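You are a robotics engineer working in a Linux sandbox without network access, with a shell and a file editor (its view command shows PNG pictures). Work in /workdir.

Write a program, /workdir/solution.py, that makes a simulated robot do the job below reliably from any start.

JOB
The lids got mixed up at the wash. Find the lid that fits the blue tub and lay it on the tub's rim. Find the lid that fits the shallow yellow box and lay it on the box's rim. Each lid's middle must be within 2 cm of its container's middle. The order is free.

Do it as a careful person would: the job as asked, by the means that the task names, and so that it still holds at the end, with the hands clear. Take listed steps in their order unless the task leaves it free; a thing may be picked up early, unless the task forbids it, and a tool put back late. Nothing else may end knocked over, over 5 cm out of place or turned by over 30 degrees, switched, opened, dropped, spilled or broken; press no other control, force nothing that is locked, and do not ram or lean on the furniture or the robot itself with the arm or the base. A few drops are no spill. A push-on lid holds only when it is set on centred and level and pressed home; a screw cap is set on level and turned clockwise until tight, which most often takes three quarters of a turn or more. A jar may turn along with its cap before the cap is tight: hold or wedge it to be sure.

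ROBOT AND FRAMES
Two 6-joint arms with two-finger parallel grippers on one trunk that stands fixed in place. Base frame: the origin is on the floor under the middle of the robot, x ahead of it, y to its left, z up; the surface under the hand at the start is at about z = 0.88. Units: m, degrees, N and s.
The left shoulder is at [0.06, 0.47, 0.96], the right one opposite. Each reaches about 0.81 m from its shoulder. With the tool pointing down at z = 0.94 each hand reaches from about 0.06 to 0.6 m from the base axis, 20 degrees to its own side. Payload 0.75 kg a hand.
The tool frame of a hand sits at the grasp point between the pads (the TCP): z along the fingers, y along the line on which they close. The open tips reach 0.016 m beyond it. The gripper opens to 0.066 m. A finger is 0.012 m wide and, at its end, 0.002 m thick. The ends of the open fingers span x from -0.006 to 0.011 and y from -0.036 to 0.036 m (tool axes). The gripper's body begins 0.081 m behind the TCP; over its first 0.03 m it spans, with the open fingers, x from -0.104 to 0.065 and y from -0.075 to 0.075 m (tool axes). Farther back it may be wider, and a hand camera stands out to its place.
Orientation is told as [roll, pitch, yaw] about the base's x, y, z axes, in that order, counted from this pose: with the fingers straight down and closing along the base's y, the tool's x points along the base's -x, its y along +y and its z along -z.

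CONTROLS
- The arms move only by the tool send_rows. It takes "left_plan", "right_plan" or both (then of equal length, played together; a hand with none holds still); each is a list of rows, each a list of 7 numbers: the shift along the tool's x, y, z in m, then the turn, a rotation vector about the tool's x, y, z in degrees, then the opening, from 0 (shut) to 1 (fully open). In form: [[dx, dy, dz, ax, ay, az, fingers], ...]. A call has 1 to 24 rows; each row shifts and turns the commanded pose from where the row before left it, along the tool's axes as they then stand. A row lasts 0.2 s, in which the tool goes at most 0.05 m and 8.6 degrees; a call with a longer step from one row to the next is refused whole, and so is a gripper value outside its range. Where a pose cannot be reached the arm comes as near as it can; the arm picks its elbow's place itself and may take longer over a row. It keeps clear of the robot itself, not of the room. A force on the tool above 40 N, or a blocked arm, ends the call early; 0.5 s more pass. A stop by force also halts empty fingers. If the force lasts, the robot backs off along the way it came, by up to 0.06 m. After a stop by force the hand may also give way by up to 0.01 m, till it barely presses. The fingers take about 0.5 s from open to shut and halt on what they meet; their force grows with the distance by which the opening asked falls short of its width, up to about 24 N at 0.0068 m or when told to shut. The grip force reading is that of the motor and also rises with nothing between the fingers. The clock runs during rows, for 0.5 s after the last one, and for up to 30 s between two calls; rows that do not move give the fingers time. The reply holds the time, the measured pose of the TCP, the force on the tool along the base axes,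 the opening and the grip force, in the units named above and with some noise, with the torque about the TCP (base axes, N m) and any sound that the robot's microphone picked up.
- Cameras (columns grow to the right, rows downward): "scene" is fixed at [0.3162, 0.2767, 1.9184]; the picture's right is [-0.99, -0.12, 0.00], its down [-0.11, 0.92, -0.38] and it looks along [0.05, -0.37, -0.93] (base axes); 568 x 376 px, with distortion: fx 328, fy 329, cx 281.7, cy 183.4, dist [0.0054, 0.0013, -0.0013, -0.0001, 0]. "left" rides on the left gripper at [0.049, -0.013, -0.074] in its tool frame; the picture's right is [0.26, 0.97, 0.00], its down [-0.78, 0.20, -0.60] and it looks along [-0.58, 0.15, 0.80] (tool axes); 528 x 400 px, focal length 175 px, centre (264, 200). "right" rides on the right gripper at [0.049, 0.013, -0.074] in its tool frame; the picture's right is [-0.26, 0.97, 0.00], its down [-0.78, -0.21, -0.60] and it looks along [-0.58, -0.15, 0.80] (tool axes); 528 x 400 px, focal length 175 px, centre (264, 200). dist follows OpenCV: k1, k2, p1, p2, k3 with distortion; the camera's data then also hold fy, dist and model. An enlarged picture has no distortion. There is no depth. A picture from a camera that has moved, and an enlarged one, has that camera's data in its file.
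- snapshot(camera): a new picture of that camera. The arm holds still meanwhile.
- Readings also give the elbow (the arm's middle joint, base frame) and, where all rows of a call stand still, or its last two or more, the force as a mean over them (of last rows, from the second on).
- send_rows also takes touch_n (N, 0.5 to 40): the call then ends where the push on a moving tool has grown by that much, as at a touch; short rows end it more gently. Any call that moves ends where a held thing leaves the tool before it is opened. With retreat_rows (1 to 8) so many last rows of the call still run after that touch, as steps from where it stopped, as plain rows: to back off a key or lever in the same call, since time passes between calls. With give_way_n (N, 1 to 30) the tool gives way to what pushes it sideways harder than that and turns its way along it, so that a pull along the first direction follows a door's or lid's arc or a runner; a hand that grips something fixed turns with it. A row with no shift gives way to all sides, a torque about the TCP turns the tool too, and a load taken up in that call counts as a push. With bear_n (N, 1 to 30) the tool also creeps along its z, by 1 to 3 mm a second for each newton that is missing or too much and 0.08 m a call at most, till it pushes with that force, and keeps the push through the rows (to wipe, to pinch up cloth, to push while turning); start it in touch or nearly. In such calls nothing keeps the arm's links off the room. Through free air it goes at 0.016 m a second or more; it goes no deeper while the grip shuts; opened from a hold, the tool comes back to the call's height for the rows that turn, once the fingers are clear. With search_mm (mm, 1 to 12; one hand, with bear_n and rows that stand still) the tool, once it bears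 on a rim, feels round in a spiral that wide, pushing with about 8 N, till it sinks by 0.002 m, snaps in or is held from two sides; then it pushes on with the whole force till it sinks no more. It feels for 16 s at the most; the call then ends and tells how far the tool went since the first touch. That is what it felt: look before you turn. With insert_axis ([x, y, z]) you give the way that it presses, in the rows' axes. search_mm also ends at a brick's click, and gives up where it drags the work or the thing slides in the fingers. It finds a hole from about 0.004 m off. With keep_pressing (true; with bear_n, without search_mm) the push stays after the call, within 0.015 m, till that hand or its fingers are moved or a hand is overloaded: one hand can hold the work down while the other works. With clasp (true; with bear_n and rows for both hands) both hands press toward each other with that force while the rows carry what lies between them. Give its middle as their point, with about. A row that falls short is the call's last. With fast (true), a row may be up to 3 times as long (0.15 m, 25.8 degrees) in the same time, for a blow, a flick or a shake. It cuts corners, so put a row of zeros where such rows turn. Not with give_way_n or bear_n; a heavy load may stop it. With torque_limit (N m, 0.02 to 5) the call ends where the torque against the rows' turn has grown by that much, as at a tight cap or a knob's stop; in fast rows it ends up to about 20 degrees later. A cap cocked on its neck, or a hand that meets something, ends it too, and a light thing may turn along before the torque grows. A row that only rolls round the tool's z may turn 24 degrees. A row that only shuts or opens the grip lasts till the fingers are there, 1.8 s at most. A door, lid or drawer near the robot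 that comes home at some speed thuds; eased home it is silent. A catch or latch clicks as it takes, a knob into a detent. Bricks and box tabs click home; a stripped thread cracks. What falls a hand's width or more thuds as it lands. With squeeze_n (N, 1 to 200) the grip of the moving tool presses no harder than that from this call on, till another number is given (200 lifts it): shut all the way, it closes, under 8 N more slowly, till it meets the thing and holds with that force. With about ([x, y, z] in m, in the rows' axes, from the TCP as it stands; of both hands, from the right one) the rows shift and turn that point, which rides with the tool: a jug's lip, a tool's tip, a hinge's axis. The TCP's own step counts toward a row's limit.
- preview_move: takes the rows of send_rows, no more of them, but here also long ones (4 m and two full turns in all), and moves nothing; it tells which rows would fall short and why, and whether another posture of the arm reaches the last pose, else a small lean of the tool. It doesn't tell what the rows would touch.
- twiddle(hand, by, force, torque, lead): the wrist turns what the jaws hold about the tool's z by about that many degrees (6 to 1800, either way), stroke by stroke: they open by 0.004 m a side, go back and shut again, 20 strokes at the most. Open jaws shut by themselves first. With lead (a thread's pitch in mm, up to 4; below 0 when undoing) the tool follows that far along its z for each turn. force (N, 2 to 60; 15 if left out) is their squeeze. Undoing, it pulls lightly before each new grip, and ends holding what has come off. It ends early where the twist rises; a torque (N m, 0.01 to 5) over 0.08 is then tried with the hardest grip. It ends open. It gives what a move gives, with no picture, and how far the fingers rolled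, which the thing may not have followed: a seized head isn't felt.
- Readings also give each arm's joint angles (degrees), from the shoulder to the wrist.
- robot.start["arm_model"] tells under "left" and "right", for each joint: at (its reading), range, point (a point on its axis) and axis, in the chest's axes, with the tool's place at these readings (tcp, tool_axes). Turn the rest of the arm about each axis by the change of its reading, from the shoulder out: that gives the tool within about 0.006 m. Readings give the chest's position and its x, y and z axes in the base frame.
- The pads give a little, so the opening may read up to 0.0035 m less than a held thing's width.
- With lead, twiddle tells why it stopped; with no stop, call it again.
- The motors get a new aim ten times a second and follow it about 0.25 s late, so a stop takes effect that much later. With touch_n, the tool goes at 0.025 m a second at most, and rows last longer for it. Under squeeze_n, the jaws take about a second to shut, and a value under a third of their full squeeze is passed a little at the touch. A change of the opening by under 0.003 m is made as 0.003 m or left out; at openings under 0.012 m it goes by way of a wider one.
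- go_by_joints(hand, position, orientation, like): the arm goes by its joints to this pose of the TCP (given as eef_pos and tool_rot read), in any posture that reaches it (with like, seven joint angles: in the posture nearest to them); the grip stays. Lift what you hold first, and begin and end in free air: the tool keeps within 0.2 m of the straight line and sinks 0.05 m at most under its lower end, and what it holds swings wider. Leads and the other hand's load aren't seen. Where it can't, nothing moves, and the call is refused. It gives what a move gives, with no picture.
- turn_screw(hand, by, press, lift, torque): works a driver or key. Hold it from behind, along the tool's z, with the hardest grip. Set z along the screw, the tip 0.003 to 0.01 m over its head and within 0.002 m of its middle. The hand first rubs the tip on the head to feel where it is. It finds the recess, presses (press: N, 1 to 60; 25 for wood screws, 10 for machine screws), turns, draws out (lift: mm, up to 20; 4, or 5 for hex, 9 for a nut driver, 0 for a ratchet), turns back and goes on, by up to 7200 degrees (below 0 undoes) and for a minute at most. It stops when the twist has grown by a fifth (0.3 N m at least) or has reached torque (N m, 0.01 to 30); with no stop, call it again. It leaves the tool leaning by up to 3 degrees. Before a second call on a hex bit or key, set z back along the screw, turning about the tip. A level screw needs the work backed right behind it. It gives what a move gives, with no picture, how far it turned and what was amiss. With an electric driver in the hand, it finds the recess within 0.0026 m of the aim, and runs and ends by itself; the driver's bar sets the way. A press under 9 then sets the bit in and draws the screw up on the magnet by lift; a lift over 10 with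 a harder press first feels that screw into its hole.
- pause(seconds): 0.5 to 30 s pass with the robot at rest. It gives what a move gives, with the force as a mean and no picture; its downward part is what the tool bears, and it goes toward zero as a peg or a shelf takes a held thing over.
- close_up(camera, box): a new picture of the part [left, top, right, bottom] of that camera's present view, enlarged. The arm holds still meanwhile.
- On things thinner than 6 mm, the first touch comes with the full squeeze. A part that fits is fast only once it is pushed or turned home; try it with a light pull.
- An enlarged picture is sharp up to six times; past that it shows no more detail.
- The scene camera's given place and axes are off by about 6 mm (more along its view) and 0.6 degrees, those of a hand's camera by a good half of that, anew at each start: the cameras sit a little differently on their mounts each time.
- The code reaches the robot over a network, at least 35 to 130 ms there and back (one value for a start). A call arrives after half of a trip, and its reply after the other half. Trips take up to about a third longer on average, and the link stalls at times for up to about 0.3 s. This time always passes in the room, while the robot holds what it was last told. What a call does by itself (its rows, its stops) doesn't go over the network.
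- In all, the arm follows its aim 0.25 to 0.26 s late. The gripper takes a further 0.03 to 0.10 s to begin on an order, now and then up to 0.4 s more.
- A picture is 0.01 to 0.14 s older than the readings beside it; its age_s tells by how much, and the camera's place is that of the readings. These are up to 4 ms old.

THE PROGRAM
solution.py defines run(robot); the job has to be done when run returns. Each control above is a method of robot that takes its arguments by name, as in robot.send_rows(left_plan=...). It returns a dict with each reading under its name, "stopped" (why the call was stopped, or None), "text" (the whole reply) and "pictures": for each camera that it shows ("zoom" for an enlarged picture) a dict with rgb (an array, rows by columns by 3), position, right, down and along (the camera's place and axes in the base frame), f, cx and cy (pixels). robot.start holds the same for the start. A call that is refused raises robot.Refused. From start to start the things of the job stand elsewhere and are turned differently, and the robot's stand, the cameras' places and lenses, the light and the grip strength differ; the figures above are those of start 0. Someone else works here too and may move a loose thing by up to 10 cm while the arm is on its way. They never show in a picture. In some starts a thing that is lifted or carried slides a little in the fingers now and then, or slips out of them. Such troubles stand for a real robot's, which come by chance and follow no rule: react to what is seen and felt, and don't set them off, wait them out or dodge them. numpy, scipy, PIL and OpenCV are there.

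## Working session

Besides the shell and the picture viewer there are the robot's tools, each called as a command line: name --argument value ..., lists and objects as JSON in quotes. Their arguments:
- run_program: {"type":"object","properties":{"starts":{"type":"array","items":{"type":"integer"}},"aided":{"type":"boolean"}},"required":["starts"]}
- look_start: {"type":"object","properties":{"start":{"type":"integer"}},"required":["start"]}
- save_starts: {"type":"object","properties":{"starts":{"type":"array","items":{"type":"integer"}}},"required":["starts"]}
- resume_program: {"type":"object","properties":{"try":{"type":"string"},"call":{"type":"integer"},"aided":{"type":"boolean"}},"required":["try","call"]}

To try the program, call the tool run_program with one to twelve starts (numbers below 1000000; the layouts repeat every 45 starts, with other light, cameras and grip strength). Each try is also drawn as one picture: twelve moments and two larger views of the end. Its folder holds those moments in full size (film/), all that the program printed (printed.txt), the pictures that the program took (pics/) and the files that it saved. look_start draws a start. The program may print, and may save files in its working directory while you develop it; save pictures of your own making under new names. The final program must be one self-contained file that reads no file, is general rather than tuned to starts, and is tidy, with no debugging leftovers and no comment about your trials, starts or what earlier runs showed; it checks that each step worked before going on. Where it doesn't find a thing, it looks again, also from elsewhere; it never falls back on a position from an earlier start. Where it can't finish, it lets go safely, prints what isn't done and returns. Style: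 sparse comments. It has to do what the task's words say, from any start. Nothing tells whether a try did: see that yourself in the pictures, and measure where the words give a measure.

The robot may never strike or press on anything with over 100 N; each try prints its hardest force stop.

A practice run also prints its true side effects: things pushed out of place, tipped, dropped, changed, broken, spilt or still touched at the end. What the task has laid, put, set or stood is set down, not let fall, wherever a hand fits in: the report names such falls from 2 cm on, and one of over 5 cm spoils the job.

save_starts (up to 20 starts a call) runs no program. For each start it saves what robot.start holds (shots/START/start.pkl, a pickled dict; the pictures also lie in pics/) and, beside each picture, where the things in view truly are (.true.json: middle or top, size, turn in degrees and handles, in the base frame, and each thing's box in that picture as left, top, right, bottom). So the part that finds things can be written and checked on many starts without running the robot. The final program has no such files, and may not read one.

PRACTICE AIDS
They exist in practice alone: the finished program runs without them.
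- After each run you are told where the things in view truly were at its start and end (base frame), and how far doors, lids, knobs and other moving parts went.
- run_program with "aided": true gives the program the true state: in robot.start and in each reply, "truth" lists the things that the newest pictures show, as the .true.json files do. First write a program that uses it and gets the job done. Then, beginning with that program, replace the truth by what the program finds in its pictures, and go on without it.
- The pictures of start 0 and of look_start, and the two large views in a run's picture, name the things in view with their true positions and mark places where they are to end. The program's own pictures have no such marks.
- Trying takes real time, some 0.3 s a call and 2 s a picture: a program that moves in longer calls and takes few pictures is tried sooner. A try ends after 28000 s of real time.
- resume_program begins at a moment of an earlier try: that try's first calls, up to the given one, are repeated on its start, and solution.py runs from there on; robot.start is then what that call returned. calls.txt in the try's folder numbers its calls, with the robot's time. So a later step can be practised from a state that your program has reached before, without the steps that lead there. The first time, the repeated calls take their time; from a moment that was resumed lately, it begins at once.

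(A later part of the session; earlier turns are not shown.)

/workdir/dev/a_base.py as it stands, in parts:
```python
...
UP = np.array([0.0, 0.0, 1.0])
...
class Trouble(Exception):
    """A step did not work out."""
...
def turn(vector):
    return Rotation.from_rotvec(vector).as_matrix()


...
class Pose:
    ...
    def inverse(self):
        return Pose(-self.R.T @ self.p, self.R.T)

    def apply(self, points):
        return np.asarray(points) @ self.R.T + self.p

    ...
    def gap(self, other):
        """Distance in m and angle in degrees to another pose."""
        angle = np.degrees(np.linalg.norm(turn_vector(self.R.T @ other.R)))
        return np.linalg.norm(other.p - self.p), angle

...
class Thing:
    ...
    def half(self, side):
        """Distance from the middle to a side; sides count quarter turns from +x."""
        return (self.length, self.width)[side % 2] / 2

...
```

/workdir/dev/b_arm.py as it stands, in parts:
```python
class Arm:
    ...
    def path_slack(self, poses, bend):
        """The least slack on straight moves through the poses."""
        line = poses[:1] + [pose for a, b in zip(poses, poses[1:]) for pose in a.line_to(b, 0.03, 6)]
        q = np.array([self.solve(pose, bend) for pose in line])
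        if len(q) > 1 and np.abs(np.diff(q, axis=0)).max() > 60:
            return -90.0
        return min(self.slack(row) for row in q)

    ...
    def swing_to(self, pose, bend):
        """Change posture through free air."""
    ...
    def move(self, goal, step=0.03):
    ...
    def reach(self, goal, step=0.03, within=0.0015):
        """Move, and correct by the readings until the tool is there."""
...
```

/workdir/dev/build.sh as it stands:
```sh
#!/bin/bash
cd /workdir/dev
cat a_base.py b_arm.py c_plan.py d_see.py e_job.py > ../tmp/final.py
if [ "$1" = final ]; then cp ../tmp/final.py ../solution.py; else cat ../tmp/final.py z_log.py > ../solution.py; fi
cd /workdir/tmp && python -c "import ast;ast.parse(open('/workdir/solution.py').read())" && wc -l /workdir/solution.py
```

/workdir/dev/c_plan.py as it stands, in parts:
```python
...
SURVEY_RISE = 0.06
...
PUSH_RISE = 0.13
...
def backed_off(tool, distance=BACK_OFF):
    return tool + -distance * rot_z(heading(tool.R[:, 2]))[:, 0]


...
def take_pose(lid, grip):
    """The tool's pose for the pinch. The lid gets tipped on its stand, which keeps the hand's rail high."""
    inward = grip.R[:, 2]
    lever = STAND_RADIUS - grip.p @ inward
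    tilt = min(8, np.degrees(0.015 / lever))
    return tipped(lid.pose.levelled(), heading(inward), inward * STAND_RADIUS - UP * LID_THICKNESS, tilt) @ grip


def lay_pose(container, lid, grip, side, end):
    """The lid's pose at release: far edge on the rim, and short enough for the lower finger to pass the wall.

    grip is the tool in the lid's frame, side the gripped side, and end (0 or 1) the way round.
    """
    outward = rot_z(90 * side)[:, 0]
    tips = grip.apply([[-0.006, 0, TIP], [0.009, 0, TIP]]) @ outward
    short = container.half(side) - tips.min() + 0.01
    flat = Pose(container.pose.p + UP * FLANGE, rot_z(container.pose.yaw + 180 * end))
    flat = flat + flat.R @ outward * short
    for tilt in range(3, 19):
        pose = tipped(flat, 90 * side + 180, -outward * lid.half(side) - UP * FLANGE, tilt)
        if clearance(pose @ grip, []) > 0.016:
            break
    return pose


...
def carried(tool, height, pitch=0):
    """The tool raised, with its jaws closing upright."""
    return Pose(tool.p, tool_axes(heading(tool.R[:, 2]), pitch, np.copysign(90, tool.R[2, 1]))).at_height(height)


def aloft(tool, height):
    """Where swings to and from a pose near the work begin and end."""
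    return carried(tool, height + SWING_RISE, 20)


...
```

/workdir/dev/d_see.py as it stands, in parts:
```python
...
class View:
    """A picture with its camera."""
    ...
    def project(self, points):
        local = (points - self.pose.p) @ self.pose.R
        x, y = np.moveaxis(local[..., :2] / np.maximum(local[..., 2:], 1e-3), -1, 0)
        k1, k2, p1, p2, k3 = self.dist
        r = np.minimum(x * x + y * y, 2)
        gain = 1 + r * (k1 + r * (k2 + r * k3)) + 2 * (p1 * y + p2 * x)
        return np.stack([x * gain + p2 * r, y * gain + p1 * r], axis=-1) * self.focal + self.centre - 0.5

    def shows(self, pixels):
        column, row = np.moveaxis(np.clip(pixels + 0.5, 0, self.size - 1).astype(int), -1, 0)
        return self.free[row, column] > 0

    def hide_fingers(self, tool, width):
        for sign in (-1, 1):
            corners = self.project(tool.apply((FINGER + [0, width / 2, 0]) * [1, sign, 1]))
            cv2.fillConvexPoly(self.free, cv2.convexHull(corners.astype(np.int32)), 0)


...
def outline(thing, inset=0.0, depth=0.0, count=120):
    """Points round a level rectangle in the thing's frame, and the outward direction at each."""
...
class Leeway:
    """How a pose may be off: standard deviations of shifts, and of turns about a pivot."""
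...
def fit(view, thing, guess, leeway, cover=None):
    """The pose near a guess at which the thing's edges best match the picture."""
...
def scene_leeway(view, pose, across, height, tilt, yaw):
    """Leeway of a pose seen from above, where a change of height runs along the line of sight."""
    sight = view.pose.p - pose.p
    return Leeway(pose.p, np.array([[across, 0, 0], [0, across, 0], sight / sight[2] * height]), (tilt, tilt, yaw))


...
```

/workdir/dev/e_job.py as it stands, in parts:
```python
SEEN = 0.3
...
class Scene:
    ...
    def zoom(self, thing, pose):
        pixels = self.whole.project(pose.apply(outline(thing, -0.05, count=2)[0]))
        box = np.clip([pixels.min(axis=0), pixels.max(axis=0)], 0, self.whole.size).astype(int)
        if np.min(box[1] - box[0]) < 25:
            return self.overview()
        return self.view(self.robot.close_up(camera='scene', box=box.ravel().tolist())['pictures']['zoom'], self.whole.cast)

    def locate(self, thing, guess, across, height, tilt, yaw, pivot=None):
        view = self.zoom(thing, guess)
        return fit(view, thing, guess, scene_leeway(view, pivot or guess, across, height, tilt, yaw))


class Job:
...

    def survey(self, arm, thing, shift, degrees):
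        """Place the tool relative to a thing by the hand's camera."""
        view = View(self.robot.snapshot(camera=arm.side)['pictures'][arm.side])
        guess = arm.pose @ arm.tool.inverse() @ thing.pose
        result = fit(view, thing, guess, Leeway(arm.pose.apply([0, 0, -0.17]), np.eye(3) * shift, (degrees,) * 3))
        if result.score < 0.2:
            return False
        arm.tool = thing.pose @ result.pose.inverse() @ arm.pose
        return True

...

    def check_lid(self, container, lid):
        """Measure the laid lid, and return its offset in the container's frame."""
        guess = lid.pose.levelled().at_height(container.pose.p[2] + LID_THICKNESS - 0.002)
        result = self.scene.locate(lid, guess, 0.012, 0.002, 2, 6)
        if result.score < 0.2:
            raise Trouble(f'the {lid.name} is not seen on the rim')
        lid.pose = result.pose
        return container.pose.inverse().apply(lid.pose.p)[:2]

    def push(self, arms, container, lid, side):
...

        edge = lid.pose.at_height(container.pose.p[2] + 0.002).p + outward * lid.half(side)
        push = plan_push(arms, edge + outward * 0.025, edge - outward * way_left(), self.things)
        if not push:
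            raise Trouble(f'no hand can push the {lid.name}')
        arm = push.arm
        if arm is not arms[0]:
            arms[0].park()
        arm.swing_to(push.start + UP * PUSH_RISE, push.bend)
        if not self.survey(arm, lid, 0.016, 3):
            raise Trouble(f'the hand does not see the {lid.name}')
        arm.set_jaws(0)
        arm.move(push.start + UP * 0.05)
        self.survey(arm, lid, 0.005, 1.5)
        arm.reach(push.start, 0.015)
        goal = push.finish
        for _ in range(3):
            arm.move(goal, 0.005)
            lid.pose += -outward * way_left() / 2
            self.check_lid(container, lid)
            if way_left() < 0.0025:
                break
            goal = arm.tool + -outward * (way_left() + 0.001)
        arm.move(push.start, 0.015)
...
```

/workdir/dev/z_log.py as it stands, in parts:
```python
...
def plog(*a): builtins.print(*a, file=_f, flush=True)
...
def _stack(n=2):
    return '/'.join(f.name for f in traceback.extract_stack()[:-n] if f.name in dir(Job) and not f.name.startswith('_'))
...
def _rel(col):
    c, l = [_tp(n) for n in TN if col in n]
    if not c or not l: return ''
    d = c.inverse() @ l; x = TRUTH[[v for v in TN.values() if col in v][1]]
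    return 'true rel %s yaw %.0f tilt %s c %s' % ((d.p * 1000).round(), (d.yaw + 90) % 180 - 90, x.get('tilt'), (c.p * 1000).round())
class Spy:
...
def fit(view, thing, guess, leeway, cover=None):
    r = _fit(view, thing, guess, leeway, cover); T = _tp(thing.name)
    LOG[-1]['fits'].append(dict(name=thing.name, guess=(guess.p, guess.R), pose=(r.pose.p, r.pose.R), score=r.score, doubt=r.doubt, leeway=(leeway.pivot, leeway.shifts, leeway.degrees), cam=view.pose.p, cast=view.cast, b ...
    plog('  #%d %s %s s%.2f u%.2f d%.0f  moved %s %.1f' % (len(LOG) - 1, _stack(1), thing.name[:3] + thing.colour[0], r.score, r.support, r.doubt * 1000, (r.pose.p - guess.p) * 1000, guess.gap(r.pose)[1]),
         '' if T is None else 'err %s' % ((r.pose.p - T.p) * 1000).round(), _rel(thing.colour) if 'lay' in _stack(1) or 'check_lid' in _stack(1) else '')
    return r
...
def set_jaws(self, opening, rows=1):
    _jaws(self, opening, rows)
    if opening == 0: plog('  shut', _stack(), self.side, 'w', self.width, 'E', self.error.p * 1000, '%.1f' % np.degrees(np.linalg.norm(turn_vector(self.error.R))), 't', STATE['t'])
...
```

View /workdir/tmp/a.png

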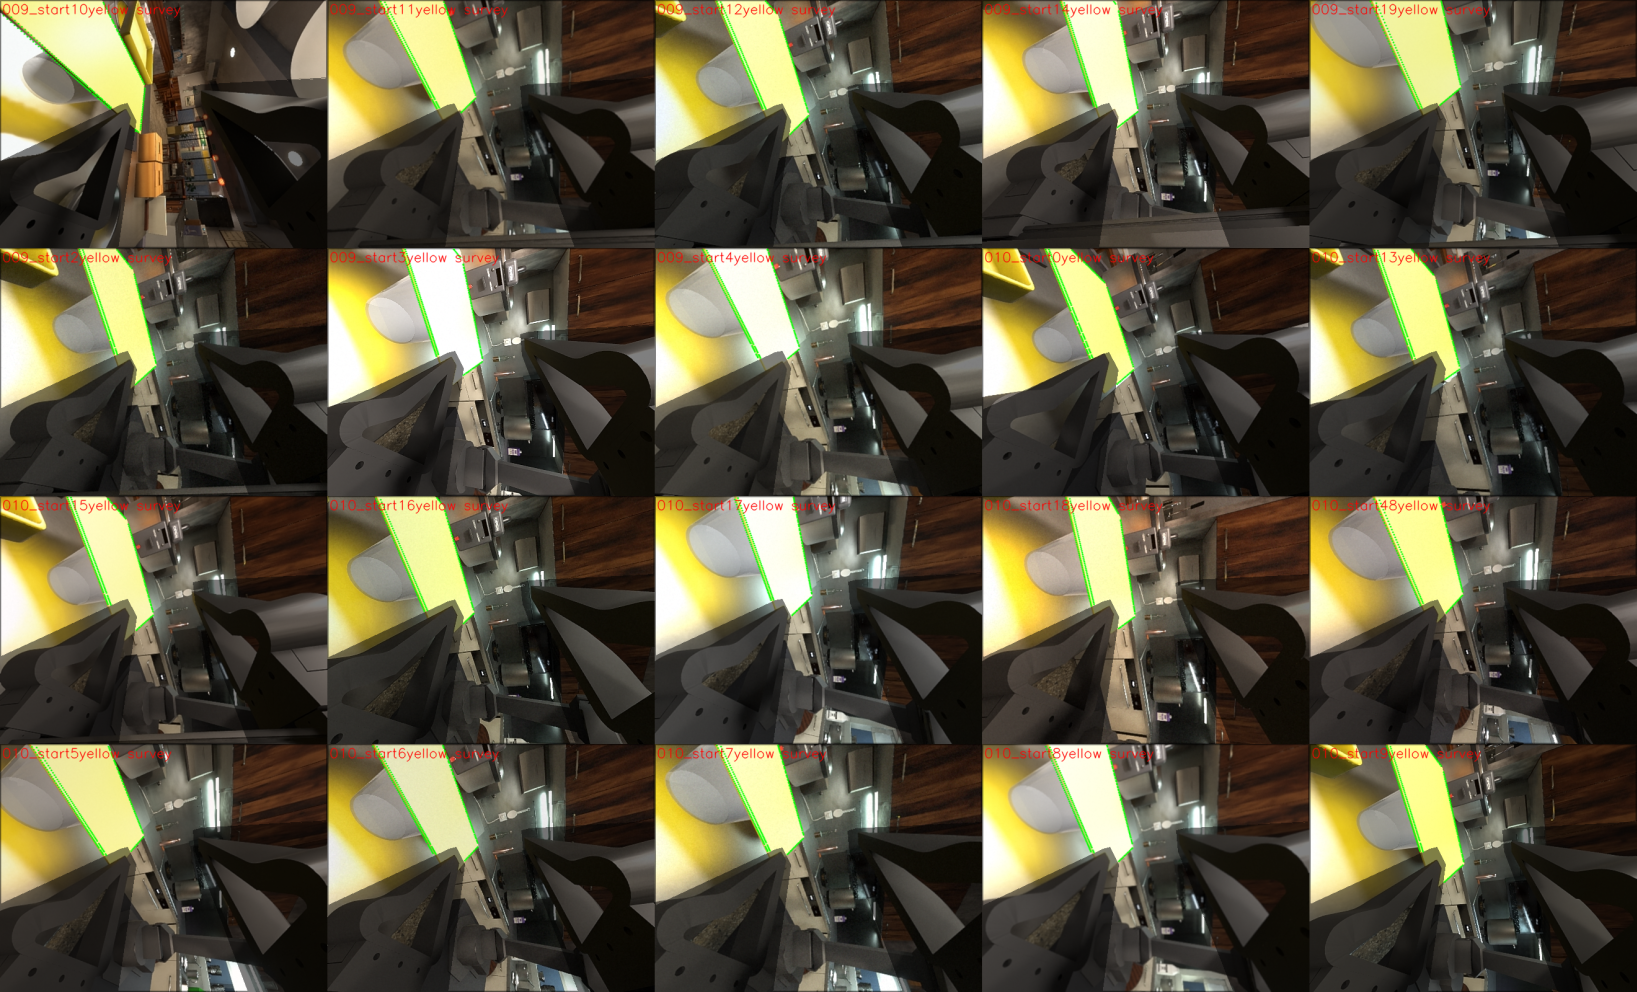

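```bash
cd /workdir; python - <<'EOF'
s=open('dev/c_plan.py').read()
s=s.replace("short = container.half(side) - tips.min() + 0.01\n","short = container.half(side) - tips.min() + 0.012\n")
open('dev/c_plan.py','w').write(s)

s=open('dev/d_see.py').read()
s+='''
def hand_view(reply, arm):
    view = View(reply['pictures'][arm.side])
    view.hide_fingers(arm.pose, arm.width)
    return view


def share_in_view(view, thing, pose):
    """How much of the worst pair of opposite sides is in view, with some room to spare, and how much of all."""
    sides = view.shows(view.project(pose.apply(outline(thing, -0.012, count=12)[0]))).reshape(4, -1).mean(axis=1)
    return (sides.mean() + sides.min()) / 2
'''
open('dev/d_see.py','w').write(s)

s=open('dev/e_job.py').read()
a=s.index('    def survey(self'); b=s.index('    def check_lid(self')
s=s[:a]+'''    def hand_view(self, arm):
        return hand_view(self.robot.snapshot(camera=arm.side), arm)

    def lookout(self, arm, bend, thing, start, pitches=(0,)):
        """A pose near start, and as high, from which the hand's camera has the thing's whole outline in view."""
        view = self.hand_view(arm)
        across = np.cross(UP, start.R[:, 2])
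        options = []
        for pitch, x, y in itertools.product(pitches, *[np.arange(-0.12, 0.13, 0.02)] * 2):
            pose = Pose(start.p + [x, y, 0], turn(np.radians(pitch) * across / np.linalg.norm(across)) @ start.R)
            share = share_in_view(view, thing, arm.pose @ pose.inverse() @ thing.pose)
            options.append((share - 0.004 * pitch - 2 * np.hypot(x, y), share, pose))
        for _, share, pose in sorted(options, key=lambda option: -option[0]):
            if arm.path_slack([pose, start], bend) > 2:
                plog('  lookout', (pose.p - start.p) * 1000, start.gap(pose)[1], share)
                return pose
        return start

    def survey(self, arm, thing, shift, degrees, pivot=-0.17):
        """The tool's pose as the hand's camera tells it from a thing, or None."""
        view = self.hand_view(arm)
        guess = arm.pose @ arm.tool.inverse() @ thing.pose
        result = fit(view, thing, guess, Leeway(arm.pose.apply([0, 0, pivot]), np.eye(3) * shift, (degrees,) * 3))
        return thing.pose @ result.pose.inverse() @ arm.pose if result.score > SEEN else None

    def take(self, grasp, lid, height):
        arm, take = grasp.arm, take_pose(lid, grasp.grip)
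        ready = backed_off(take)
        arm.swing_to(self.lookout(arm, grasp.bend, lid, aloft(ready, height), (0, 10, 20, 30)), grasp.bend)
        tool = self.survey(arm, lid, 0.016, 3)
        if not tool:
            raise Trouble(f'the {lid.name} is not where it was')
        arm.tool = tool
        arm.move(aloft(ready, height))
        arm.reach(ready + UP * SURVEY_RISE)
        arm.tool = self.survey(arm, lid, 0.004, 1.5) or arm.tool
        arm.reach(ready)
        arm.reach(take, 0.01)
        arm.set_jaws(0.25, 4)
        arm.set_jaws(0)
        if arm.width < 0.005:
            raise Trouble(f'the pinch missed the {lid.name}')
        arm.move(take + UP * 0.02, 0.01)
        arm.move(carried(take, height))

    def check_hold(self, arm, lid, grip, across, height, degrees):
        """Place the tool by the scene camera's view of the lid that it holds."""
        if arm.width < 0.002:
            raise Trouble(f'the {lid.name} has slipped out')
        result = self.scene.locate(lid, arm.tool @ grip.inverse(), across, height, degrees, 1.5 * degrees, arm.tool)
        if result.score > SEEN:
            arm.tool = result.pose @ grip
        return result.score > SEEN

    def lay(self, grasp, container, lid, height):
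        arm, grip = grasp.arm, grasp.grip
        laid = lay_pose(container, lid, grip, grasp.side, grasp.end)
        give = laid @ grip
        self.check_hold(arm, lid, grip, 0.01, 0.015, 3)
        self.scene.locate(container, container.pose, 0.01, 0.002, 0.01, 4)
        lookout = self.lookout(arm, grasp.bend, container, carried(give, height))
        arm.move(carried(give, height))
        arm.move(lookout)
        self.check_hold(arm, lid, grip, 0.015, 0.015, 4)
        tool = self.survey(arm, container, 0.007, 2, 0)
        if tool:
            plog('  hand-scene', (tool.p - arm.tool.p) * 1000, share_in_view(self.hand_view(arm), container, arm.pose @ tool.inverse() @ container.pose))
            sight = self.scene.whole.pose.p - tool.p
            arm.tool += sight / sight[2] * np.clip(tool.p[2] - arm.tool.p[2], -0.02, 0.02) * (0.7 if container.colour == 'blue' else 0.3)
        arm.move(carried(give, height))
        for rise in (0.045, 0.02):
            arm.move(give + UP * rise, rise / 2)
            self.check_hold(arm, lid, grip, 0.007, 0.001, 1.5)
        self.scene.locate(container, container.pose, 0.001, 0.001, 0.01, 0.5, cover=replace(lid, pose=arm.tool @ grip.inverse()))
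        arm.move(give + UP * 0.004, 0.006)
        self.check_hold(arm, lid, grip, 0.003, 0.001, 1)
        lid.pose = laid
        arm.set_jaws(0.55 if laid.tilt < 5 else 1, 5)
        arm.move(backed_off(arm.tool), 0.01)
        arm.move(carried(arm.tool, height))

'''+s[b:]
s=s.replace('''        arm.swing_to(push.start + UP * PUSH_RISE, push.bend)
        if not self.survey(arm, lid, 0.016, 3):
            raise Trouble(f'the hand does not see the {lid.name}')
        arm.set_jaws(0)
        arm.move(push.start + UP * 0.05)
        self.survey(arm, lid, 0.005, 1.5)
        arm.reach(push.start, 0.015)
''','''        above = push.start + UP * PUSH_RISE
        arm.swing_to(self.lookout(arm, push.bend, lid, above), push.bend)
        tool = self.survey(arm, lid, 0.016, 3)
        if not tool:
            raise Trouble(f'the hand does not see the {lid.name}')
        arm.tool = tool
        arm.set_jaws(0)
        arm.move(above)
        arm.reach(push.start, 0.02)
''')
s=s.replace('''yaw, pivot=None):
        view = self.zoom(thing, guess)
        return fit(view, thing, guess, scene_leeway(view, pivot or guess, across, height, tilt, yaw))''','''yaw, pivot=None, cover=None):
        view = self.zoom(thing, guess)
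        return fit(view, thing, guess, scene_leeway(view, pivot or guess, across, height, tilt, yaw), cover)''')
open('dev/e_job.py','w').write(s)
s=open('dev/z_log.py').read()
s=s.replace("""    plog('  #%d""","""    if 'search' not in _stack(1): plog('  #%d""").replace("_stack(1), thing.name[:3]","_stack(1).replace('cover/',''), thing.name[:3]")
s=s.replace("return 'true rel %s yaw %.0f tilt %s c %s'","return 'rel %s y%.0f t%s c %s'")
open('dev/z_log.py','w').write(s)
EOF
dev/build.sh
```

```text
1018 /workdir/solution.py
```

run_program --starts '[0,10,4,17]' --aided true

```text
start 0: the program ran to its end; ended at 132 s after 114 calls; force stops 0; side effects: none; picture: runs/013_start0/film.png
truly, at the start (base frame, m): blue tub lid middle [0.42, 0.27, 1.009], turned -180.0 degrees; blue tub middle [0.395, 0.11, 0.908], turned -160.0 degrees; yellow food box lid middle [0.48, -0.4, 1.009], turned 90.0 degrees; yellow food box middle [0.56, -0.17, 1.006], turned 180.0 degrees; sugar pot middle [0.42, 0.27, 0.942], turned 90.0 degrees; mixing bowl middle [0.56, -0.17, 0.935], turned 90.0 degrees; measuring cup middle [0.48, -0.4, 0.943], turned 90.0 degrees; calculator equals key middle [0.62, 0.137, 0.899], slid to -0.0 (shut 0.0, open 0.002); calculator divide key middle [0.625, 0.16, 0.899], slid to -0.0 (shut 0.0, open 0.002); calculator zero key middle [0.63, 0.184, 0.899], slid to -0.0 (shut 0.0, open 0.002); calculator plus key middle [0.643, 0.132, 0.899], slid to -0.0 (shut 0.0, open 0.002); mug middle [0.617, 0.266, 0.936], turned -85.0 degrees; calculator three key middle [0.648, 0.156, 0.899], slid to -0.0 (shut 0.0, open 0.002)
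truly, at the end (base frame, m): blue tub lid middle [0.398, 0.114, 0.936], turned -160.0 degrees; blue tub middle [0.398, 0.111, 0.908], turned -160.0 degrees; yellow food box lid middle [0.561, -0.168, 1.022], turned -179.0 degrees; yellow food box middle [0.56, -0.17, 1.006], turned -180.0 degrees; sugar pot lid middle [0.453, -0.6, 0.915], turned 90.0 degrees; measuring cup middle [0.48, -0.4, 0.943], turned 90.0 degrees
truly, parts that move: calculator equals key slides from 0 (shut) to 2 (open) mm: -0 at the start, -0 to -0 on the way, -0 at the end; calculator divide key slides from 0 (shut) to 2 (open) mm: -0 at the start, -0 to -0 on the way, -0 at the end; calculator zero key slides from 0 (shut) to 2 (open) mm: -0 at the start, -0 to -0 on the way, -0 at the end; calculator plus key slides from 0 (shut) to 2 (open) mm: -0 at the start, -0 to -0 on the way, -0 at the end; calculator three key slides from 0 (shut) to 2 (open) mm: -0 at the start, -0 to -0 on the way, -0 at the end; calculator one key slides from 0 (shut) to 2 (open) mm: -0 at the start, -0 to -0 on the way, -0 at the end; calculator two key slides from 0 (shut) to 2 (open) mm: -0 at the start, -0 to -0 on the way, -0 at the end; calculator four key slides from 0 (shut) to 2 (open) mm: -0 at the start, -0 to -0 on the way, -0 at the end

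start 10: the program ran to its end; ended at 147 s after 120 calls; force stops 0; side effects: none; picture: runs/013_start10/film.png
truly, at the start (base frame, m): blue tub lid middle [0.42, 0.32, 1.009], turned -180.0 degrees; blue tub middle [0.374, 0.083, 0.908], turned -131.0 degrees; yellow food box lid middle [0.48, -0.35, 1.009], turned 90.0 degrees; yellow food box middle [0.56, -0.12, 1.006], turned 180.0 degrees; sugar pot middle [0.42, 0.32, 0.942], turned 90.0 degrees; mixing bowl middle [0.56, -0.12, 0.935], turned 90.0 degrees; measuring cup middle [0.48, -0.35, 0.943], turned 90.0 degrees; calculator equals key middle [0.62, 0.187, 0.899], slid to -0.0 (shut 0.0, open 0.002); calculator divide key middle [0.625, 0.21, 0.899], slid to -0.0 (shut 0.0, open 0.002)
truly, at the end (base frame, m): blue tub lid middle [0.375, 0.08, 0.936], turned -132.0 degrees; blue tub middle [0.378, 0.079, 0.908], turned -132.0 degrees; yellow food box lid middle [0.564, -0.12, 1.022], turned 0.0 degrees; yellow food box middle [0.561, -0.12, 1.006], turned 180.0 degrees; sugar pot lid middle [0.367, -0.55, 0.915], turned 90.0 degrees; rice cooker lid catch middle [0.667, -0.748, 1.11], slid to -0.0 (shut 0.0, open 0.002); sugar pot middle [0.42, 0.32, 0.942], turned 90.0 degrees; measuring cup middle [0.48, -0.35, 0.943], turned 90.0 degrees
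truly, parts that move: calculator equals key slides from 0 (shut) to 2 (open) mm: -0 at the start, -0 to -0 on the way, -0 at the end; calculator divide key slides from 0 (shut) to 2 (open) mm: -0 at the start, -0 to -0 on the way, -0 at the end; calculator clear key slides from 0 (shut) to 2 (open) mm: -0 at the start, -0 to -0 on the way, -0 at the end; calculator zero key slides from 0 (shut) to 2 (open) mm: -0 at the start, -0 to -0 on the way, -0 at the end; calculator one key slides from 0 (shut) to 2 (open) mm: -0 at the start, -0 to -0 on the way, -0 at the end; calculator two key slides from 0 (shut) to 2 (open) mm: -0 at the start, -0 to -0 on the way, -0 at the end; calculator four key slides from 0 (shut) to 2 (open) mm: -0 at the start, -0 to -0 on the way, -0 at the end; top counter drawer slides from 0 (shut) to 460 (open) mm: 0 at the start, 0 to 0 on the way, 0 at the end

start 4: the program ran to its end; ended at 148 s after 132 calls; force stops 0; side effects: none; picture: runs/013_start4/film.png
truly, at the start (base frame, m): blue tub lid middle [0.42, 0.17, 1.009], turned -180.0 degrees; blue tub middle [0.351, -0.001, 0.908], turned 110.0 degrees; yellow food box lid middle [0.48, -0.5, 1.009], turned 90.0 degrees; yellow food box middle [0.56, -0.27, 1.006], turned 180.0 degrees; mixing bowl middle [0.56, -0.27, 0.935], turned 90.0 degrees; sugar pot middle [0.42, 0.17, 0.942], turned 90.0 degrees; measuring cup middle [0.48, -0.5, 0.943], turned 90.0 degrees; mug middle [0.617, 0.166, 0.936], turned -85.0 degrees; top counter drawer middle [0.543, 0.399, 0.744], slid to 0.0 (shut 0.0, open 0.46)
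truly, at the end (base frame, m): blue tub lid middle [0.352, 0.007, 0.936], turned 111.0 degrees; blue tub middle [0.35, 0.004, 0.908], turned 110.0 degrees; yellow food box lid middle [0.561, -0.269, 1.022], turned -180.0 degrees; yellow food box middle [0.56, -0.27, 1.006], turned -180.0 degrees; measuring cup middle [0.48, -0.5, 0.943], turned 90.0 degrees; sugar pot lid middle [0.42, -0.741, 0.915], turned 90.0 degrees
truly, parts that move: top counter drawer slides from 0 (shut) to 460 (open) mm: 0 at the start, 0 to 0 on the way, 0 at the end; calculator zero key slides from 0 (shut) to 2 (open) mm: -0 at the start, -0 to -0 on the way, -0 at the end; calculator divide key slides from 0 (shut) to 2 (open) mm: -0 at the start, -0 to -0 on the way, -0 at the end; calculator equals key slides from 0 (shut) to 2 (open) mm: -0 at the start, -0 to -0 on the way, -0 at the end; calculator one key slides from 0 (shut) to 2 (open) mm: -0 at the start, -0 to -0 on the way, -0 at the end; calculator two key slides from 0 (shut) to 2 (open) mm: -0 at the start, -0 to -0 on the way, -0 at the end; calculator three key slides from 0 (shut) to 2 (open) mm: -0 at the start, -0 to -0 on the way, -0 at the end; calculator plus key slides from 0 (shut) to 2 (open) mm: -0 at the start, -0 to -0 on the way, -0 at the end

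start 17: the program ran to its end; ended at 148 s after 136 calls; force stops 0; side effects: none; picture: runs/013_start17/film.png
truly, at the start (base frame, m): blue tub lid middle [0.42, 0.22, 1.009], turned -180.0 degrees; blue tub middle [0.442, 0.059, 0.908], turned -164.0 degrees; yellow food box lid middle [0.48, -0.45, 1.009], turned 90.0 degrees; yellow food box middle [0.56, -0.22, 1.006], turned -180.0 degrees; sugar pot middle [0.42, 0.22, 0.942], turned 90.0 degrees; mixing bowl middle [0.56, -0.22, 0.935], turned 90.0 degrees; mug middle [0.617, 0.217, 0.936], turned -85.0 degrees; measuring cup middle [0.48, -0.45, 0.943], turned 90.0 degrees; top counter drawer middle [0.543, 0.449, 0.744], slid to 0.0 (shut 0.0, open 0.46)
truly, at the end (base frame, m): blue tub lid middle [0.448, 0.061, 0.936], turned -165.0 degrees; blue tub middle [0.448, 0.06, 0.908], turned -165.0 degrees; yellow food box lid middle [0.561, -0.219, 1.022], turned -179.0 degrees; yellow food box middle [0.559, -0.22, 1.006], turned -179.0 degrees; sugar pot lid middle [0.472, -0.65, 0.915], turned 90.0 degrees; measuring cup middle [0.48, -0.45, 0.943], turned 90.0 degrees
truly, parts that move: top counter drawer slides from 0 (shut) to 460 (open) mm: 0 at the start, 0 to 0 on the way, 0 at the end; calculator zero key slides from 0 (shut) to 2 (open) mm: -0 at the start, -0 to -0 on the way, -0 at the end; calculator divide key slides from 0 (shut) to 2 (open) mm: -0 at the start, -0 to -0 on the way, -0 at the end; calculator equals key slides from 0 (shut) to 2 (open) mm: -0 at the start, -0 to -0 on the way, -0 at the end; calculator two key slides from 0 (shut) to 2 (open) mm: -0 at the start, -0 to -0 on the way, -0 at the end; calculator three key slides from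 0 (shut) to 2 (open) mm: -0 at the start, -0 to -0 on the way, -0 at the end; calculator plus key slides from 0 (shut) to 2 (open) mm: -0 at the start, -0 to -0 on the way, -0 at the end; calculator five key slides from 0 (shut) to 2 (open) mm: -0 at the start, -0 to -0 on the way, -0 at the end
```

```bash
cd /workdir; for s in 0 10 4 17; do echo == $s; grep -v "check_lid" runs/013_start$s/log.txt | sed 's/ c \[.*//; s/  */ /g; s/\. / /g; s/\.\]/]/g; s/moved/m/; s/check_hold/ch/' | cut -c1-130; done | head -130
```

```text
== 0
 lookout [ 0 40 0] 0.0 1.0
 #9 take/survey lidb s0.63 u0.72 d2 m [-1 4.8 8 ] 0.8 err [ 7 -2 3] 
 #10 take/survey lidb s0.59 u0.65 d2 m [-0.6 -4.7 2.6] 1.2 err [ 3 -6 4] 
 shut cover/take left w 0.0069 E [2.5 6 6.7] 1.9 t 28.9
 #11 lay/ch lidb s0.75 u0.88 d4 m [-2.5 1.1 3.3] 1.7 err [ 7 -6 -1] rel [ -77 -142 201] y-20 t1
 #12 lay blub s0.51 u0.59 d2 m [ 0 -0 -0.4] 0.0 err [ 8 -9 -0] rel [ -77 -142 201] y-20 t1
 lookout [-80 20 0] 0.0 1.0
 #14 lay/ch lidb s0.73 u0.81 d5 m [ 0.1 -5.8 -6.1] 1.0 err [ 6 -7 -4] rel [ 98 -37 193] y-1 t3
 #15 lay/survey blub s0.51 u0.63 d3 m [ -1.5 -10.6 -6.9] 2.0 err [ 7 -11 6] rel [ 98 -37 193] y-1 t3
 hand-scene [1.1 2.3 5.7] 1.0
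 #17 lay/ch lidb s0.68 u0.80 d2 m [ 0.9 -1.8 -1 ] 1.7 err [ 7 -8 -3] rel [28 4 62] y0 t10
 #18 lay/ch lidb s0.71 u0.81 d2 m [-0.3 0 -0.2] 0.3 err [ 7 -9 -4] rel [29 0 40] y0 t9
 #19 lay blub s0.55 u0.65 d1 m [-0.1 -0.1 -0 ] 0.1 err [ 7 -9 -0] rel [29 0 40] y0 t9
 #20 lay/ch lidb s0.72 u0.82 d2 m [-0.3 -0.2 -0.2] 0.1 err [ 8 -10 -4] rel [28 -2 23] y0 t8
 lookout [ 0 -20 0] 0.0 1.0
 #23 push/survey lidb s0.69 u0.75 d3 m [-0 13.4 3.3] 1.9 err [7 4 0] 
 shut cover/push left w 0.0 E [ 4.2 -9.1 0.4] 1.9 t 56.2
 lookout [0 0 0] 0.0 0.2916666666666667
 #27 take/survey lidy s0.54 u0.62 d7 m [-24.4 6.9 -31.2] 6.2 err [-18 -5 -23] 
 #28 take/survey lidy s0.63 u0.70 d4 m [-2 -4.5 1.4] 0.9 err [-13 -18 -22] 
 shut cover/take right w 0.0073 E [ 8.5 18.2 -9.3] 6.5 t 88.3
 #29 lay/ch lidy s0.73 u0.84 d3 m [-3 -2 2] 1.3 err [ 6 -11 8] rel [233 -83 107] y89 t1
 #30 lay yely s0.66 u0.75 d2 m [ 0.1 -0.1 -0.2] 0.0 err [ 6 -8 8] rel [233 -84 107] y89 t1
 lookout [-120 -60 0] 0.0 0.5
 #32 lay/ch lidy s0.65 u0.83 d4 m [ 0.8 4.9 -17.9] 8.5 err [ 6 -9 3] rel [ 55 -152 97] y1 t7
 #33 lay/survey yely s0.66 u0.77 d4 m [ 7.7 -4.8 -11.7] 2.2 err [ 22 -29 -19] rel [ 55 -152 97] y1 t7
 hand-scene [-3 -1.7 15.4] 0.4895833333333333
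 #35 lay/ch lidy s0.45 u0.62 d2 m [-6.1 12.5 -4.5] 4.6 err [ 5 -3 15] rel [ -7 -36 40] y3 t6
 #36 lay/ch lidy s0.57 u0.67 d2 m [-0.2 0.7 0.4] 0.9 err [ 5 -4 14] rel [ 4 -30 22] y1 t2
 #37 lay yely s0.69 u0.76 d1 m [-0 -0.1 0 ] 0.1 err [ 6 -8 8] rel [ 4 -30 22] y1 t2
 #38 lay/ch lidy s0.57 u0.66 d2 m [-0.4 0.3 -0.1] 0.2 err [ 5 -5 13] rel [ 2 -31 7] y1 t1
 lookout [ 20 -40 0] 0.0 0.6875
 #41 push/survey lidy s0.64 u0.79 d4 m [-24.3 10 -15.8] 5.4 err [-17 2 -9] 
 shut cover/push right w 0.0 E [-14.9 -2.7 -7.4] 5.4 t 115.2
END 131.5 rel [-1 -3 4] y0 t0
== 10
 lookout [60 60 0] 0.0 0.875
 #9 take/survey lidb s0.50 u0.68 d4 m [-3.6 -6.1 -0.7] 5.7 err [ 3 5 -4] 
 #10 take/survey lidb s0.53 u0.66 d3 m [ 1.8 -0.3 0.4] 0.2 err [2 3 4] 
 shut cover/take left w 0.007 E [-11.9 5.2 -5.6] 5.8 t 31.2
 #11 lay/ch lidb s0.73 u0.81 d4 m [-0.1 -0.6 1.1] 0.6 err [ 6 10 -4] rel [-210 -121 191] y-49 t1
 #12 lay blub s0.61 u0.67 d2 m [-0 0.1 0.5] 0.1 err [9 9 1] rel [-210 -121 191] y-49 t1
 lookout [-60 100 0] 0.0 1.0
 #14 lay/ch lidb s0.79 u0.88 d5 m [ 8.3 -4.9 -0.5] 0.8 err [ 5 10 -2] rel [ -42 -130 188] y0 t1
 #15 lay/survey blub s0.58 u0.73 d2 m [-2.3 0.5 -3.7] 1.2 err [ 5 18 -3] rel [ -42 -130 188] y0 t1
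 hand-scene [6.6 2.8 5.1] 1.0
 #17 lay/ch lidb s0.67 u0.80 d3 m [ 0.8 1.8 -3.7] 3.3 err [ 7 11 -1] rel [ -2 -31 56] y0 t12
 #18 lay/ch lidb s0.72 u0.82 d3 m [ 0.1 0.5 -1.2] 1.2 err [ 7 11 -3] rel [ 2 -29 34] y-1 t9
 #19 lay blub s0.53 u0.61 d1 m [-0 0 0] 0.0 err [9 9 0] rel [ 2 -29 34] y-1 t9
 #20 lay/ch lidb s0.73 u0.82 d2 m [-0.1 0 -0.4] 0.3 err [ 7 11 -3] rel [ 1 -27 20] y-1 t7
 lookout [ 40 -40 0] 0.0 0.8854166666666667
 #23 push/survey lidb s0.57 u0.72 d3 m [-7.8 -9.9 5.4] 7.2 err [-1 1 3] 
 shut cover/push left w 0.0 E [11.5 10.6 5.1] 7.2 t 62.9
CHANGED blue tub [0.374, 0.083, 0.908] [0.379, 0.079, 0.908] 65.9
 lookout [ 0 -20 0] 0.0 0.7395833333333334
 #27 take/survey lidy s0.62 u0.77 d5 m [-38.5 -0.3 -10.3] 4.2 err [-32 8 -20] 
 #28 take/survey lidy s0.65 u0.76 d2 m [-5.1 6.8 6.6] 1.6 err [-31 18 -14] 
 shut cover/take right w 0.0068 E [-27.6 0.6 -3.2] 5.2 t 95.1
 #29 lay/ch lidy s0.48 u0.65 d4 m [-4.2 0.2 6.6] 2.7 err [ 6 8 -9] rel [228 -82 117] y-89 t2
 #30 lay yely s0.72 u0.79 d2 m [-0 -0 -0.1] 0.0 err [ 7 10 -5] rel [228 -82 117] y-89 t2
 lookout [-120 20 0] 0.0 0.4895833333333333
 #32 lay/ch lidy s0.63 u0.81 d6 m [ 25.4 25.8 -37.6] 8.3 err [ 7 9 -11] rel [ -46 -125 65] y3 t9
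 #33 lay/survey yely s0.55 u0.68 d5 m [-3.9 -1.5 -8.1] 3.8 err [-9 10 22] rel [ -46 -125 65] y3 t9
 hand-scene [ 0.5 3.6 -5.9] 0.28125
 #35 lay/ch lidy s0.74 u0.84 d2 m [ 0.4 -0.9 -2.2] 1.6 err [ 8 7 -12] rel [ -2 -32 57] y0 t4
 #36 lay/ch lidy s0.74 u0.84 d2 m [-1.1 -1.4 -0.4] 0.7 err [ 7 8 -12] rel [ -3 -36 36] y0 t3
 #37 lay yely s0.72 u0.78 d1 m [ 0.1 -0.5 -0.2] 0.0 err [ 7 10 -5] rel [ -3 -36 36] y0 t3
 #38 lay/ch lidy s0.76 u0.85 d2 m [-0.5 -1 -0 ] 0.3 err [ 8 8 -11] rel [ -1 -34 16] y0 t3
 lookout [-20 40 0] 0.0 0.6979166666666667
 #41 push/survey lidy s0.64 u0.81 d4 m [ 3.1 -3.4 23.3] 4.5 err [ 9 6 17] 
 shut cover/push right w 0.0 E [ 2.1 -2.2 13.5] 4.5 t 129.6
END 146.4 rel [ 1 -3 4] y0 t0
== 4
 lookout [-20 40 0] 0.0 1.0
 #9 take/survey lidb s0.61 u0.75 d2 m [ -7.9 9.4 -14.8] 3.3 err [-10 16 -15] 
 #10 take/survey lidb s0.56 u0.64 d2 m [-0.3 4.6 4.2] 0.9 err [ -7 19 -10] 
 shut cover/take left w 0.0069 E [ 6.7 -6.1 -1.2] 3.4 t 28.2
 #11 lay/ch lidb s0.74 u0.84 d5 m [ 1.3 -1.5 3.8] 1.2 err [-2 5 4] rel [ 136 -124 188] y70 t1
 #12 lay blub s0.54 u0.60 d2 m [-0.4 -1.6 0.5] 0.0 err [-3 6 0] rel [ 136 -124 188] y70 t1
 lookout [-20 60 0] 0.0 1.0
 #14 lay/ch lidb s0.74 u0.84 d6 m [ 3.1 2.7 -21.1] 2.3 err [-3 4 0] rel [ 98 -7 167] y1 t2
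 #15 lay/survey blub s0.59 u0.68 d2 m [ 5.3 -11.6 -3.5] 1.8 err [11 -4 7] rel [ 98 -7 167] y1 t2
 hand-scene [-2.3 6.9 9.2] 1.0
 #17 lay/ch lidb s0.71 u0.84 d2 m [-4.6 0.5 -2.8] 2.1 err [-3 5 3] rel [34 -1 54] y-1 t10
 #18 lay/ch lidb s0.70 u0.80 d2 m [-1.2 -0.1 0.2] 0.6 err [-3 6 2] rel [30 2 33] y-1 t9
 #19 lay blub s0.50 u0.60 d1 m [-0.7 -1.9 0.3] 0.2 err [-3 6 0] rel [30 2 32] y-1 t9
 #20 lay/ch lidb s0.72 u0.82 d1 m [-0.7 -0.7 -0.6] 0.4 err [-4 5 1] rel [30 -2 19] y0 t8
 lookout [ -20 -100 0] 0.0 1.0
 #23 push/survey lidb s0.44 u0.67 d4 m [ -0.2 -15.7 -3.8] 3.0 err [ -4 -10 -5] 
 shut cover/push left w 0.0 E [ 6.4 6.7 -4.7] 3.0 t 56.5
 lookout [-20 0 0] 0.0 1.0
 #27 push/survey lidb s0.69 u0.75 d3 m [1.7 6.8 6.1] 2.0 err [-1 12 7] 
 shut cover/push right w 0.0 E [3.9 0.9 2 ] 2.0 t 77.1
CHANGED blue tub [0.352, -0.003, 0.908] [0.35, 0.004, 0.908] 80.0
 lookout [80 0 0] 0.0 0.5208333333333334
 #31 take/survey lidy s0.37 u0.55 d6 m [-1.9 -3.5 -5.5] 1.7 err [ -4 -1 -12] 
 #32 take/survey lidy s0.45 u0.68 d4 m [-5.5 -3.4 -2.6] 1.1 err [ -9 -7 -14] 
 shut cover/take right w 0.0069 E [ 4.6 0.2 -10.6] 2.4 t 107.0
 #33 lay/ch lidy s0.47 u0.68 d5 m [-1.6 -0.5 1.1] 1.0 err [-2 2 -6] rel [231 -81 108] y89 t1
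 #34 lay yely s0.71 u0.78 d2 m [ 0.1 -0.2 -0.3] 0.0 err [-2 5 -2] rel [231 -81 108] y89 t1
 lookout [-20 -20 0] 0.0 0.2708333333333333
 #36 lay/ch lidy s0.69 u0.84 d7 m [ 9.2 9.4 -7.7] 2.7 err [-1 3 -5] rel [ 7 -44 101] y0 t3
 #37 lay/survey yely s0.60 u0.68 d3 m [ 5.7 -4.8 -9.5] 2.1 err [ 3 -9 -10] rel [ 7 -44 101] y0 t3
 hand-scene [-1.8 2.8 11.7] 0.21875
 #39 lay/ch lidy s0.66 u0.75 d2 m [-1 3.1 0.6] 0.8 err [-2 5 -1] rel [ -6 -34 51] y1 t3
 #40 lay/ch lidy s0.70 u0.78 d3 m [-0.6 0.8 0.1] 0.4 err [-2 5 -1] rel [ 0 -30 26] y0 t3
 #41 lay yely s0.74 u0.81 d1 m [ 0.1 -0.6 -0.1] 0.0 err [-2 4 -2] rel [ 0 -30 25] y0 t3
 #42 lay/ch lidy s0.68 u0.76 d2 m [-0.6 0.4 -0.8] 0.7 err [-2 4 -3] rel [ 0 -31 10] y0 t3
 lookout [ 40 -40 0] 0.0 0.6875
 #45 push/survey lidy s0.65 u0.77 d4 m [ 5.3 -0.5 5.8] 1.0 err [3 4 3] 
 shut cover/push right w 0.0 E [5.3 1 3.5] 1.0 t 132.3
END 147.7 rel [ 2 -3 4] y1 t0
== 17
 lookout [ 0 40 0] 0.0 1.0
 #9 take/survey lidb s0.62 u0.73 d2 m [-6.5 14.2 6.4] 1.9 err [-4 5 -4] 
 #10 take/survey lidb s0.63 u0.69 d2 m [3 1.2 4.9] 1.2 err [-2 7 -1] 
 shut cover/take left w 0.007 E [13.2 9.8 7.4] 2.0 t 27.1
 #11 lay/ch lidb s0.73 u0.81 d4 m [-3 0.4 1.7] 0.3 err [ 2 -8 -8] rel [ -22 -163 199] y-16 t1
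 #12 lay blub s0.49 u0.58 d2 m [-2.5 -0.6 -0.3] 0.0 err [ 2 -7 -0] rel [ -22 -163 200] y-16 t1
 lookout [-60 20 0] 0.0 1.0
 #14 lay/ch lidb s0.71 u0.79 d5 m [-5.8 -1 1.3] 1.6 err [ 1 -8 -7] rel [ 81 -37 191] y0 t1
 #15 lay/survey blub s0.55 u0.66 d3 m [-6.4 -1.3 -3.1] 1.1 err [-8 6 0] rel [ 82 -38 191] y0 t1
 hand-scene [3.3 2.7 0.7] 0.9479166666666666
 #17 lay/ch lidb s0.68 u0.78 d2 m [ 3.1 0.9 -1.1] 1.2 err [ 2 -8 -5] rel [22 -2 63] y-1 t11
 #18 lay/ch lidb s0.70 u0.80 d2 m [-0 0 -0.9] 0.6 err [ 2 -9 -6] rel [25 -2 40] y-1 t10
 #19 lay blub s0.44 u0.60 d1 m [ 0.2 -0.2 -0.1] 0.1 err [ 5 -6 -0] rel [25 -2 40] y-1 t10
 #20 lay/ch lidb s0.69 u0.79 d2 m [-0.1 -0.1 -0.7] 0.4 err [ 2 -9 -7] rel [26 -2 27] y0 t10
 lookout [0 0 0] 0.0 1.0
 #23 push/survey lidb s0.72 u0.80 d3 m [-3.4 2.4 1.5] 2.0 err [-1 -5 -0] 
```

save_starts --starts '[45,46,47,49,50,51,52,53,54,55,56,57,58,59,60,61,62,63,64,90]'

```text
shots/45: start.pkl, pics/000_scene.true.json, pics/000_right.true.json, pics/000_left.true.json
shots/46: start.pkl, pics/000_scene.true.json, pics/000_right.true.json, pics/000_left.true.json
shots/47: start.pkl, pics/000_scene.true.json, pics/000_right.true.json, pics/000_left.true.json
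shots/49: start.pkl, pics/000_scene.true.json, pics/000_right.true.json, pics/000_left.true.json
shots/50: start.pkl, pics/000_scene.true.json, pics/000_right.true.json, pics/000_left.true.json
shots/51: start.pkl, pics/000_scene.true.json, pics/000_right.true.json, pics/000_left.true.json
shots/52: start.pkl, pics/000_scene.true.json, pics/000_right.true.json, pics/000_left.true.json
shots/53: start.pkl, pics/000_scene.true.json, pics/000_right.true.json, pics/000_left.true.json
shots/54: start.pkl, pics/000_scene.true.json, pics/000_right.true.json, pics/000_left.true.json
shots/55: start.pkl, pics/000_scene.true.json, pics/000_right.true.json, pics/000_left.true.json
shots/56: start.pkl, pics/000_scene.true.json, pics/000_right.true.json, pics/000_left.true.json
shots/57: start.pkl, pics/000_scene.true.json, pics/000_right.true.json, pics/000_left.true.json
shots/58: start.pkl, pics/000_scene.true.json, pics/000_right.true.json, pics/000_left.true.json
shots/59: start.pkl, pics/000_scene.true.json, pics/000_right.true.json, pics/000_left.true.json
shots/60: start.pkl, pics/000_scene.true.json, pics/000_right.true.json, pics/000_left.true.json
shots/61: start.pkl, pics/000_scene.true.json, pics/000_right.true.json, pics/000_left.true.json
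shots/62: start.pkl, pics/000_scene.true.json, pics/000_right.true.json, pics/000_left.true.json
shots/63: start.pkl, pics/000_scene.true.json, pics/000_right.true.json, pics/000_left.true.json
shots/64: start.pkl, pics/000_scene.true.json, pics/000_right.true.json, pics/000_left.true.json
shots/90: start.pkl, pics/000_scene.true.json, pics/000_right.true.json, pics/000_left.true.json
```

save_starts --starts '[91,92,93,94,95,96,97,98,99,100,101,102,103,104,105,106,107,108,109,135]'

```text
shots/91: start.pkl, pics/000_scene.true.json, pics/000_right.true.json, pics/000_left.true.json
shots/92: start.pkl, pics/000_scene.true.json, pics/000_right.true.json, pics/000_left.true.json
shots/93: start.pkl, pics/000_scene.true.json, pics/000_right.true.json, pics/000_left.true.json
shots/94: start.pkl, pics/000_scene.true.json, pics/000_right.true.json, pics/000_left.true.json
shots/95: start.pkl, pics/000_scene.true.json, pics/000_right.true.json, pics/000_left.true.json
shots/96: start.pkl, pics/000_scene.true.json, pics/000_right.true.json, pics/000_left.true.json
shots/97: start.pkl, pics/000_scene.true.json, pics/000_right.true.json, pics/000_left.true.json
shots/98: start.pkl, pics/000_scene.true.json, pics/000_right.true.json, pics/000_left.true.json
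shots/99: start.pkl, pics/000_scene.true.json, pics/000_right.true.json, pics/000_left.true.json
shots/100: start.pkl, pics/000_scene.true.json, pics/000_right.true.json, pics/000_left.true.json
shots/101: start.pkl, pics/000_scene.true.json, pics/000_right.true.json, pics/000_left.true.json
shots/102: start.pkl, pics/000_scene.true.json, pics/000_right.true.json, pics/000_left.true.json
shots/103: start.pkl, pics/000_scene.true.json, pics/000_right.true.json, pics/000_left.true.json
shots/104: start.pkl, pics/000_scene.true.json, pics/000_right.true.json, pics/000_left.true.json
shots/105: start.pkl, pics/000_scene.true.json, pics/000_right.true.json, pics/000_left.true.json
shots/106: start.pkl, pics/000_scene.true.json, pics/000_right.true.json, pics/000_left.true.json
shots/107: start.pkl, pics/000_scene.true.json, pics/000_right.true.json, pics/000_left.true.json
shots/108: start.pkl, pics/000_scene.true.json, pics/000_right.true.json, pics/000_left.true.json
shots/109: start.pkl, pics/000_scene.true.json, pics/000_right.true.json, pics/000_left.true.json
shots/135: start.pkl, pics/000_scene.true.json, pics/000_right.true.json, pics/000_left.true.json
```

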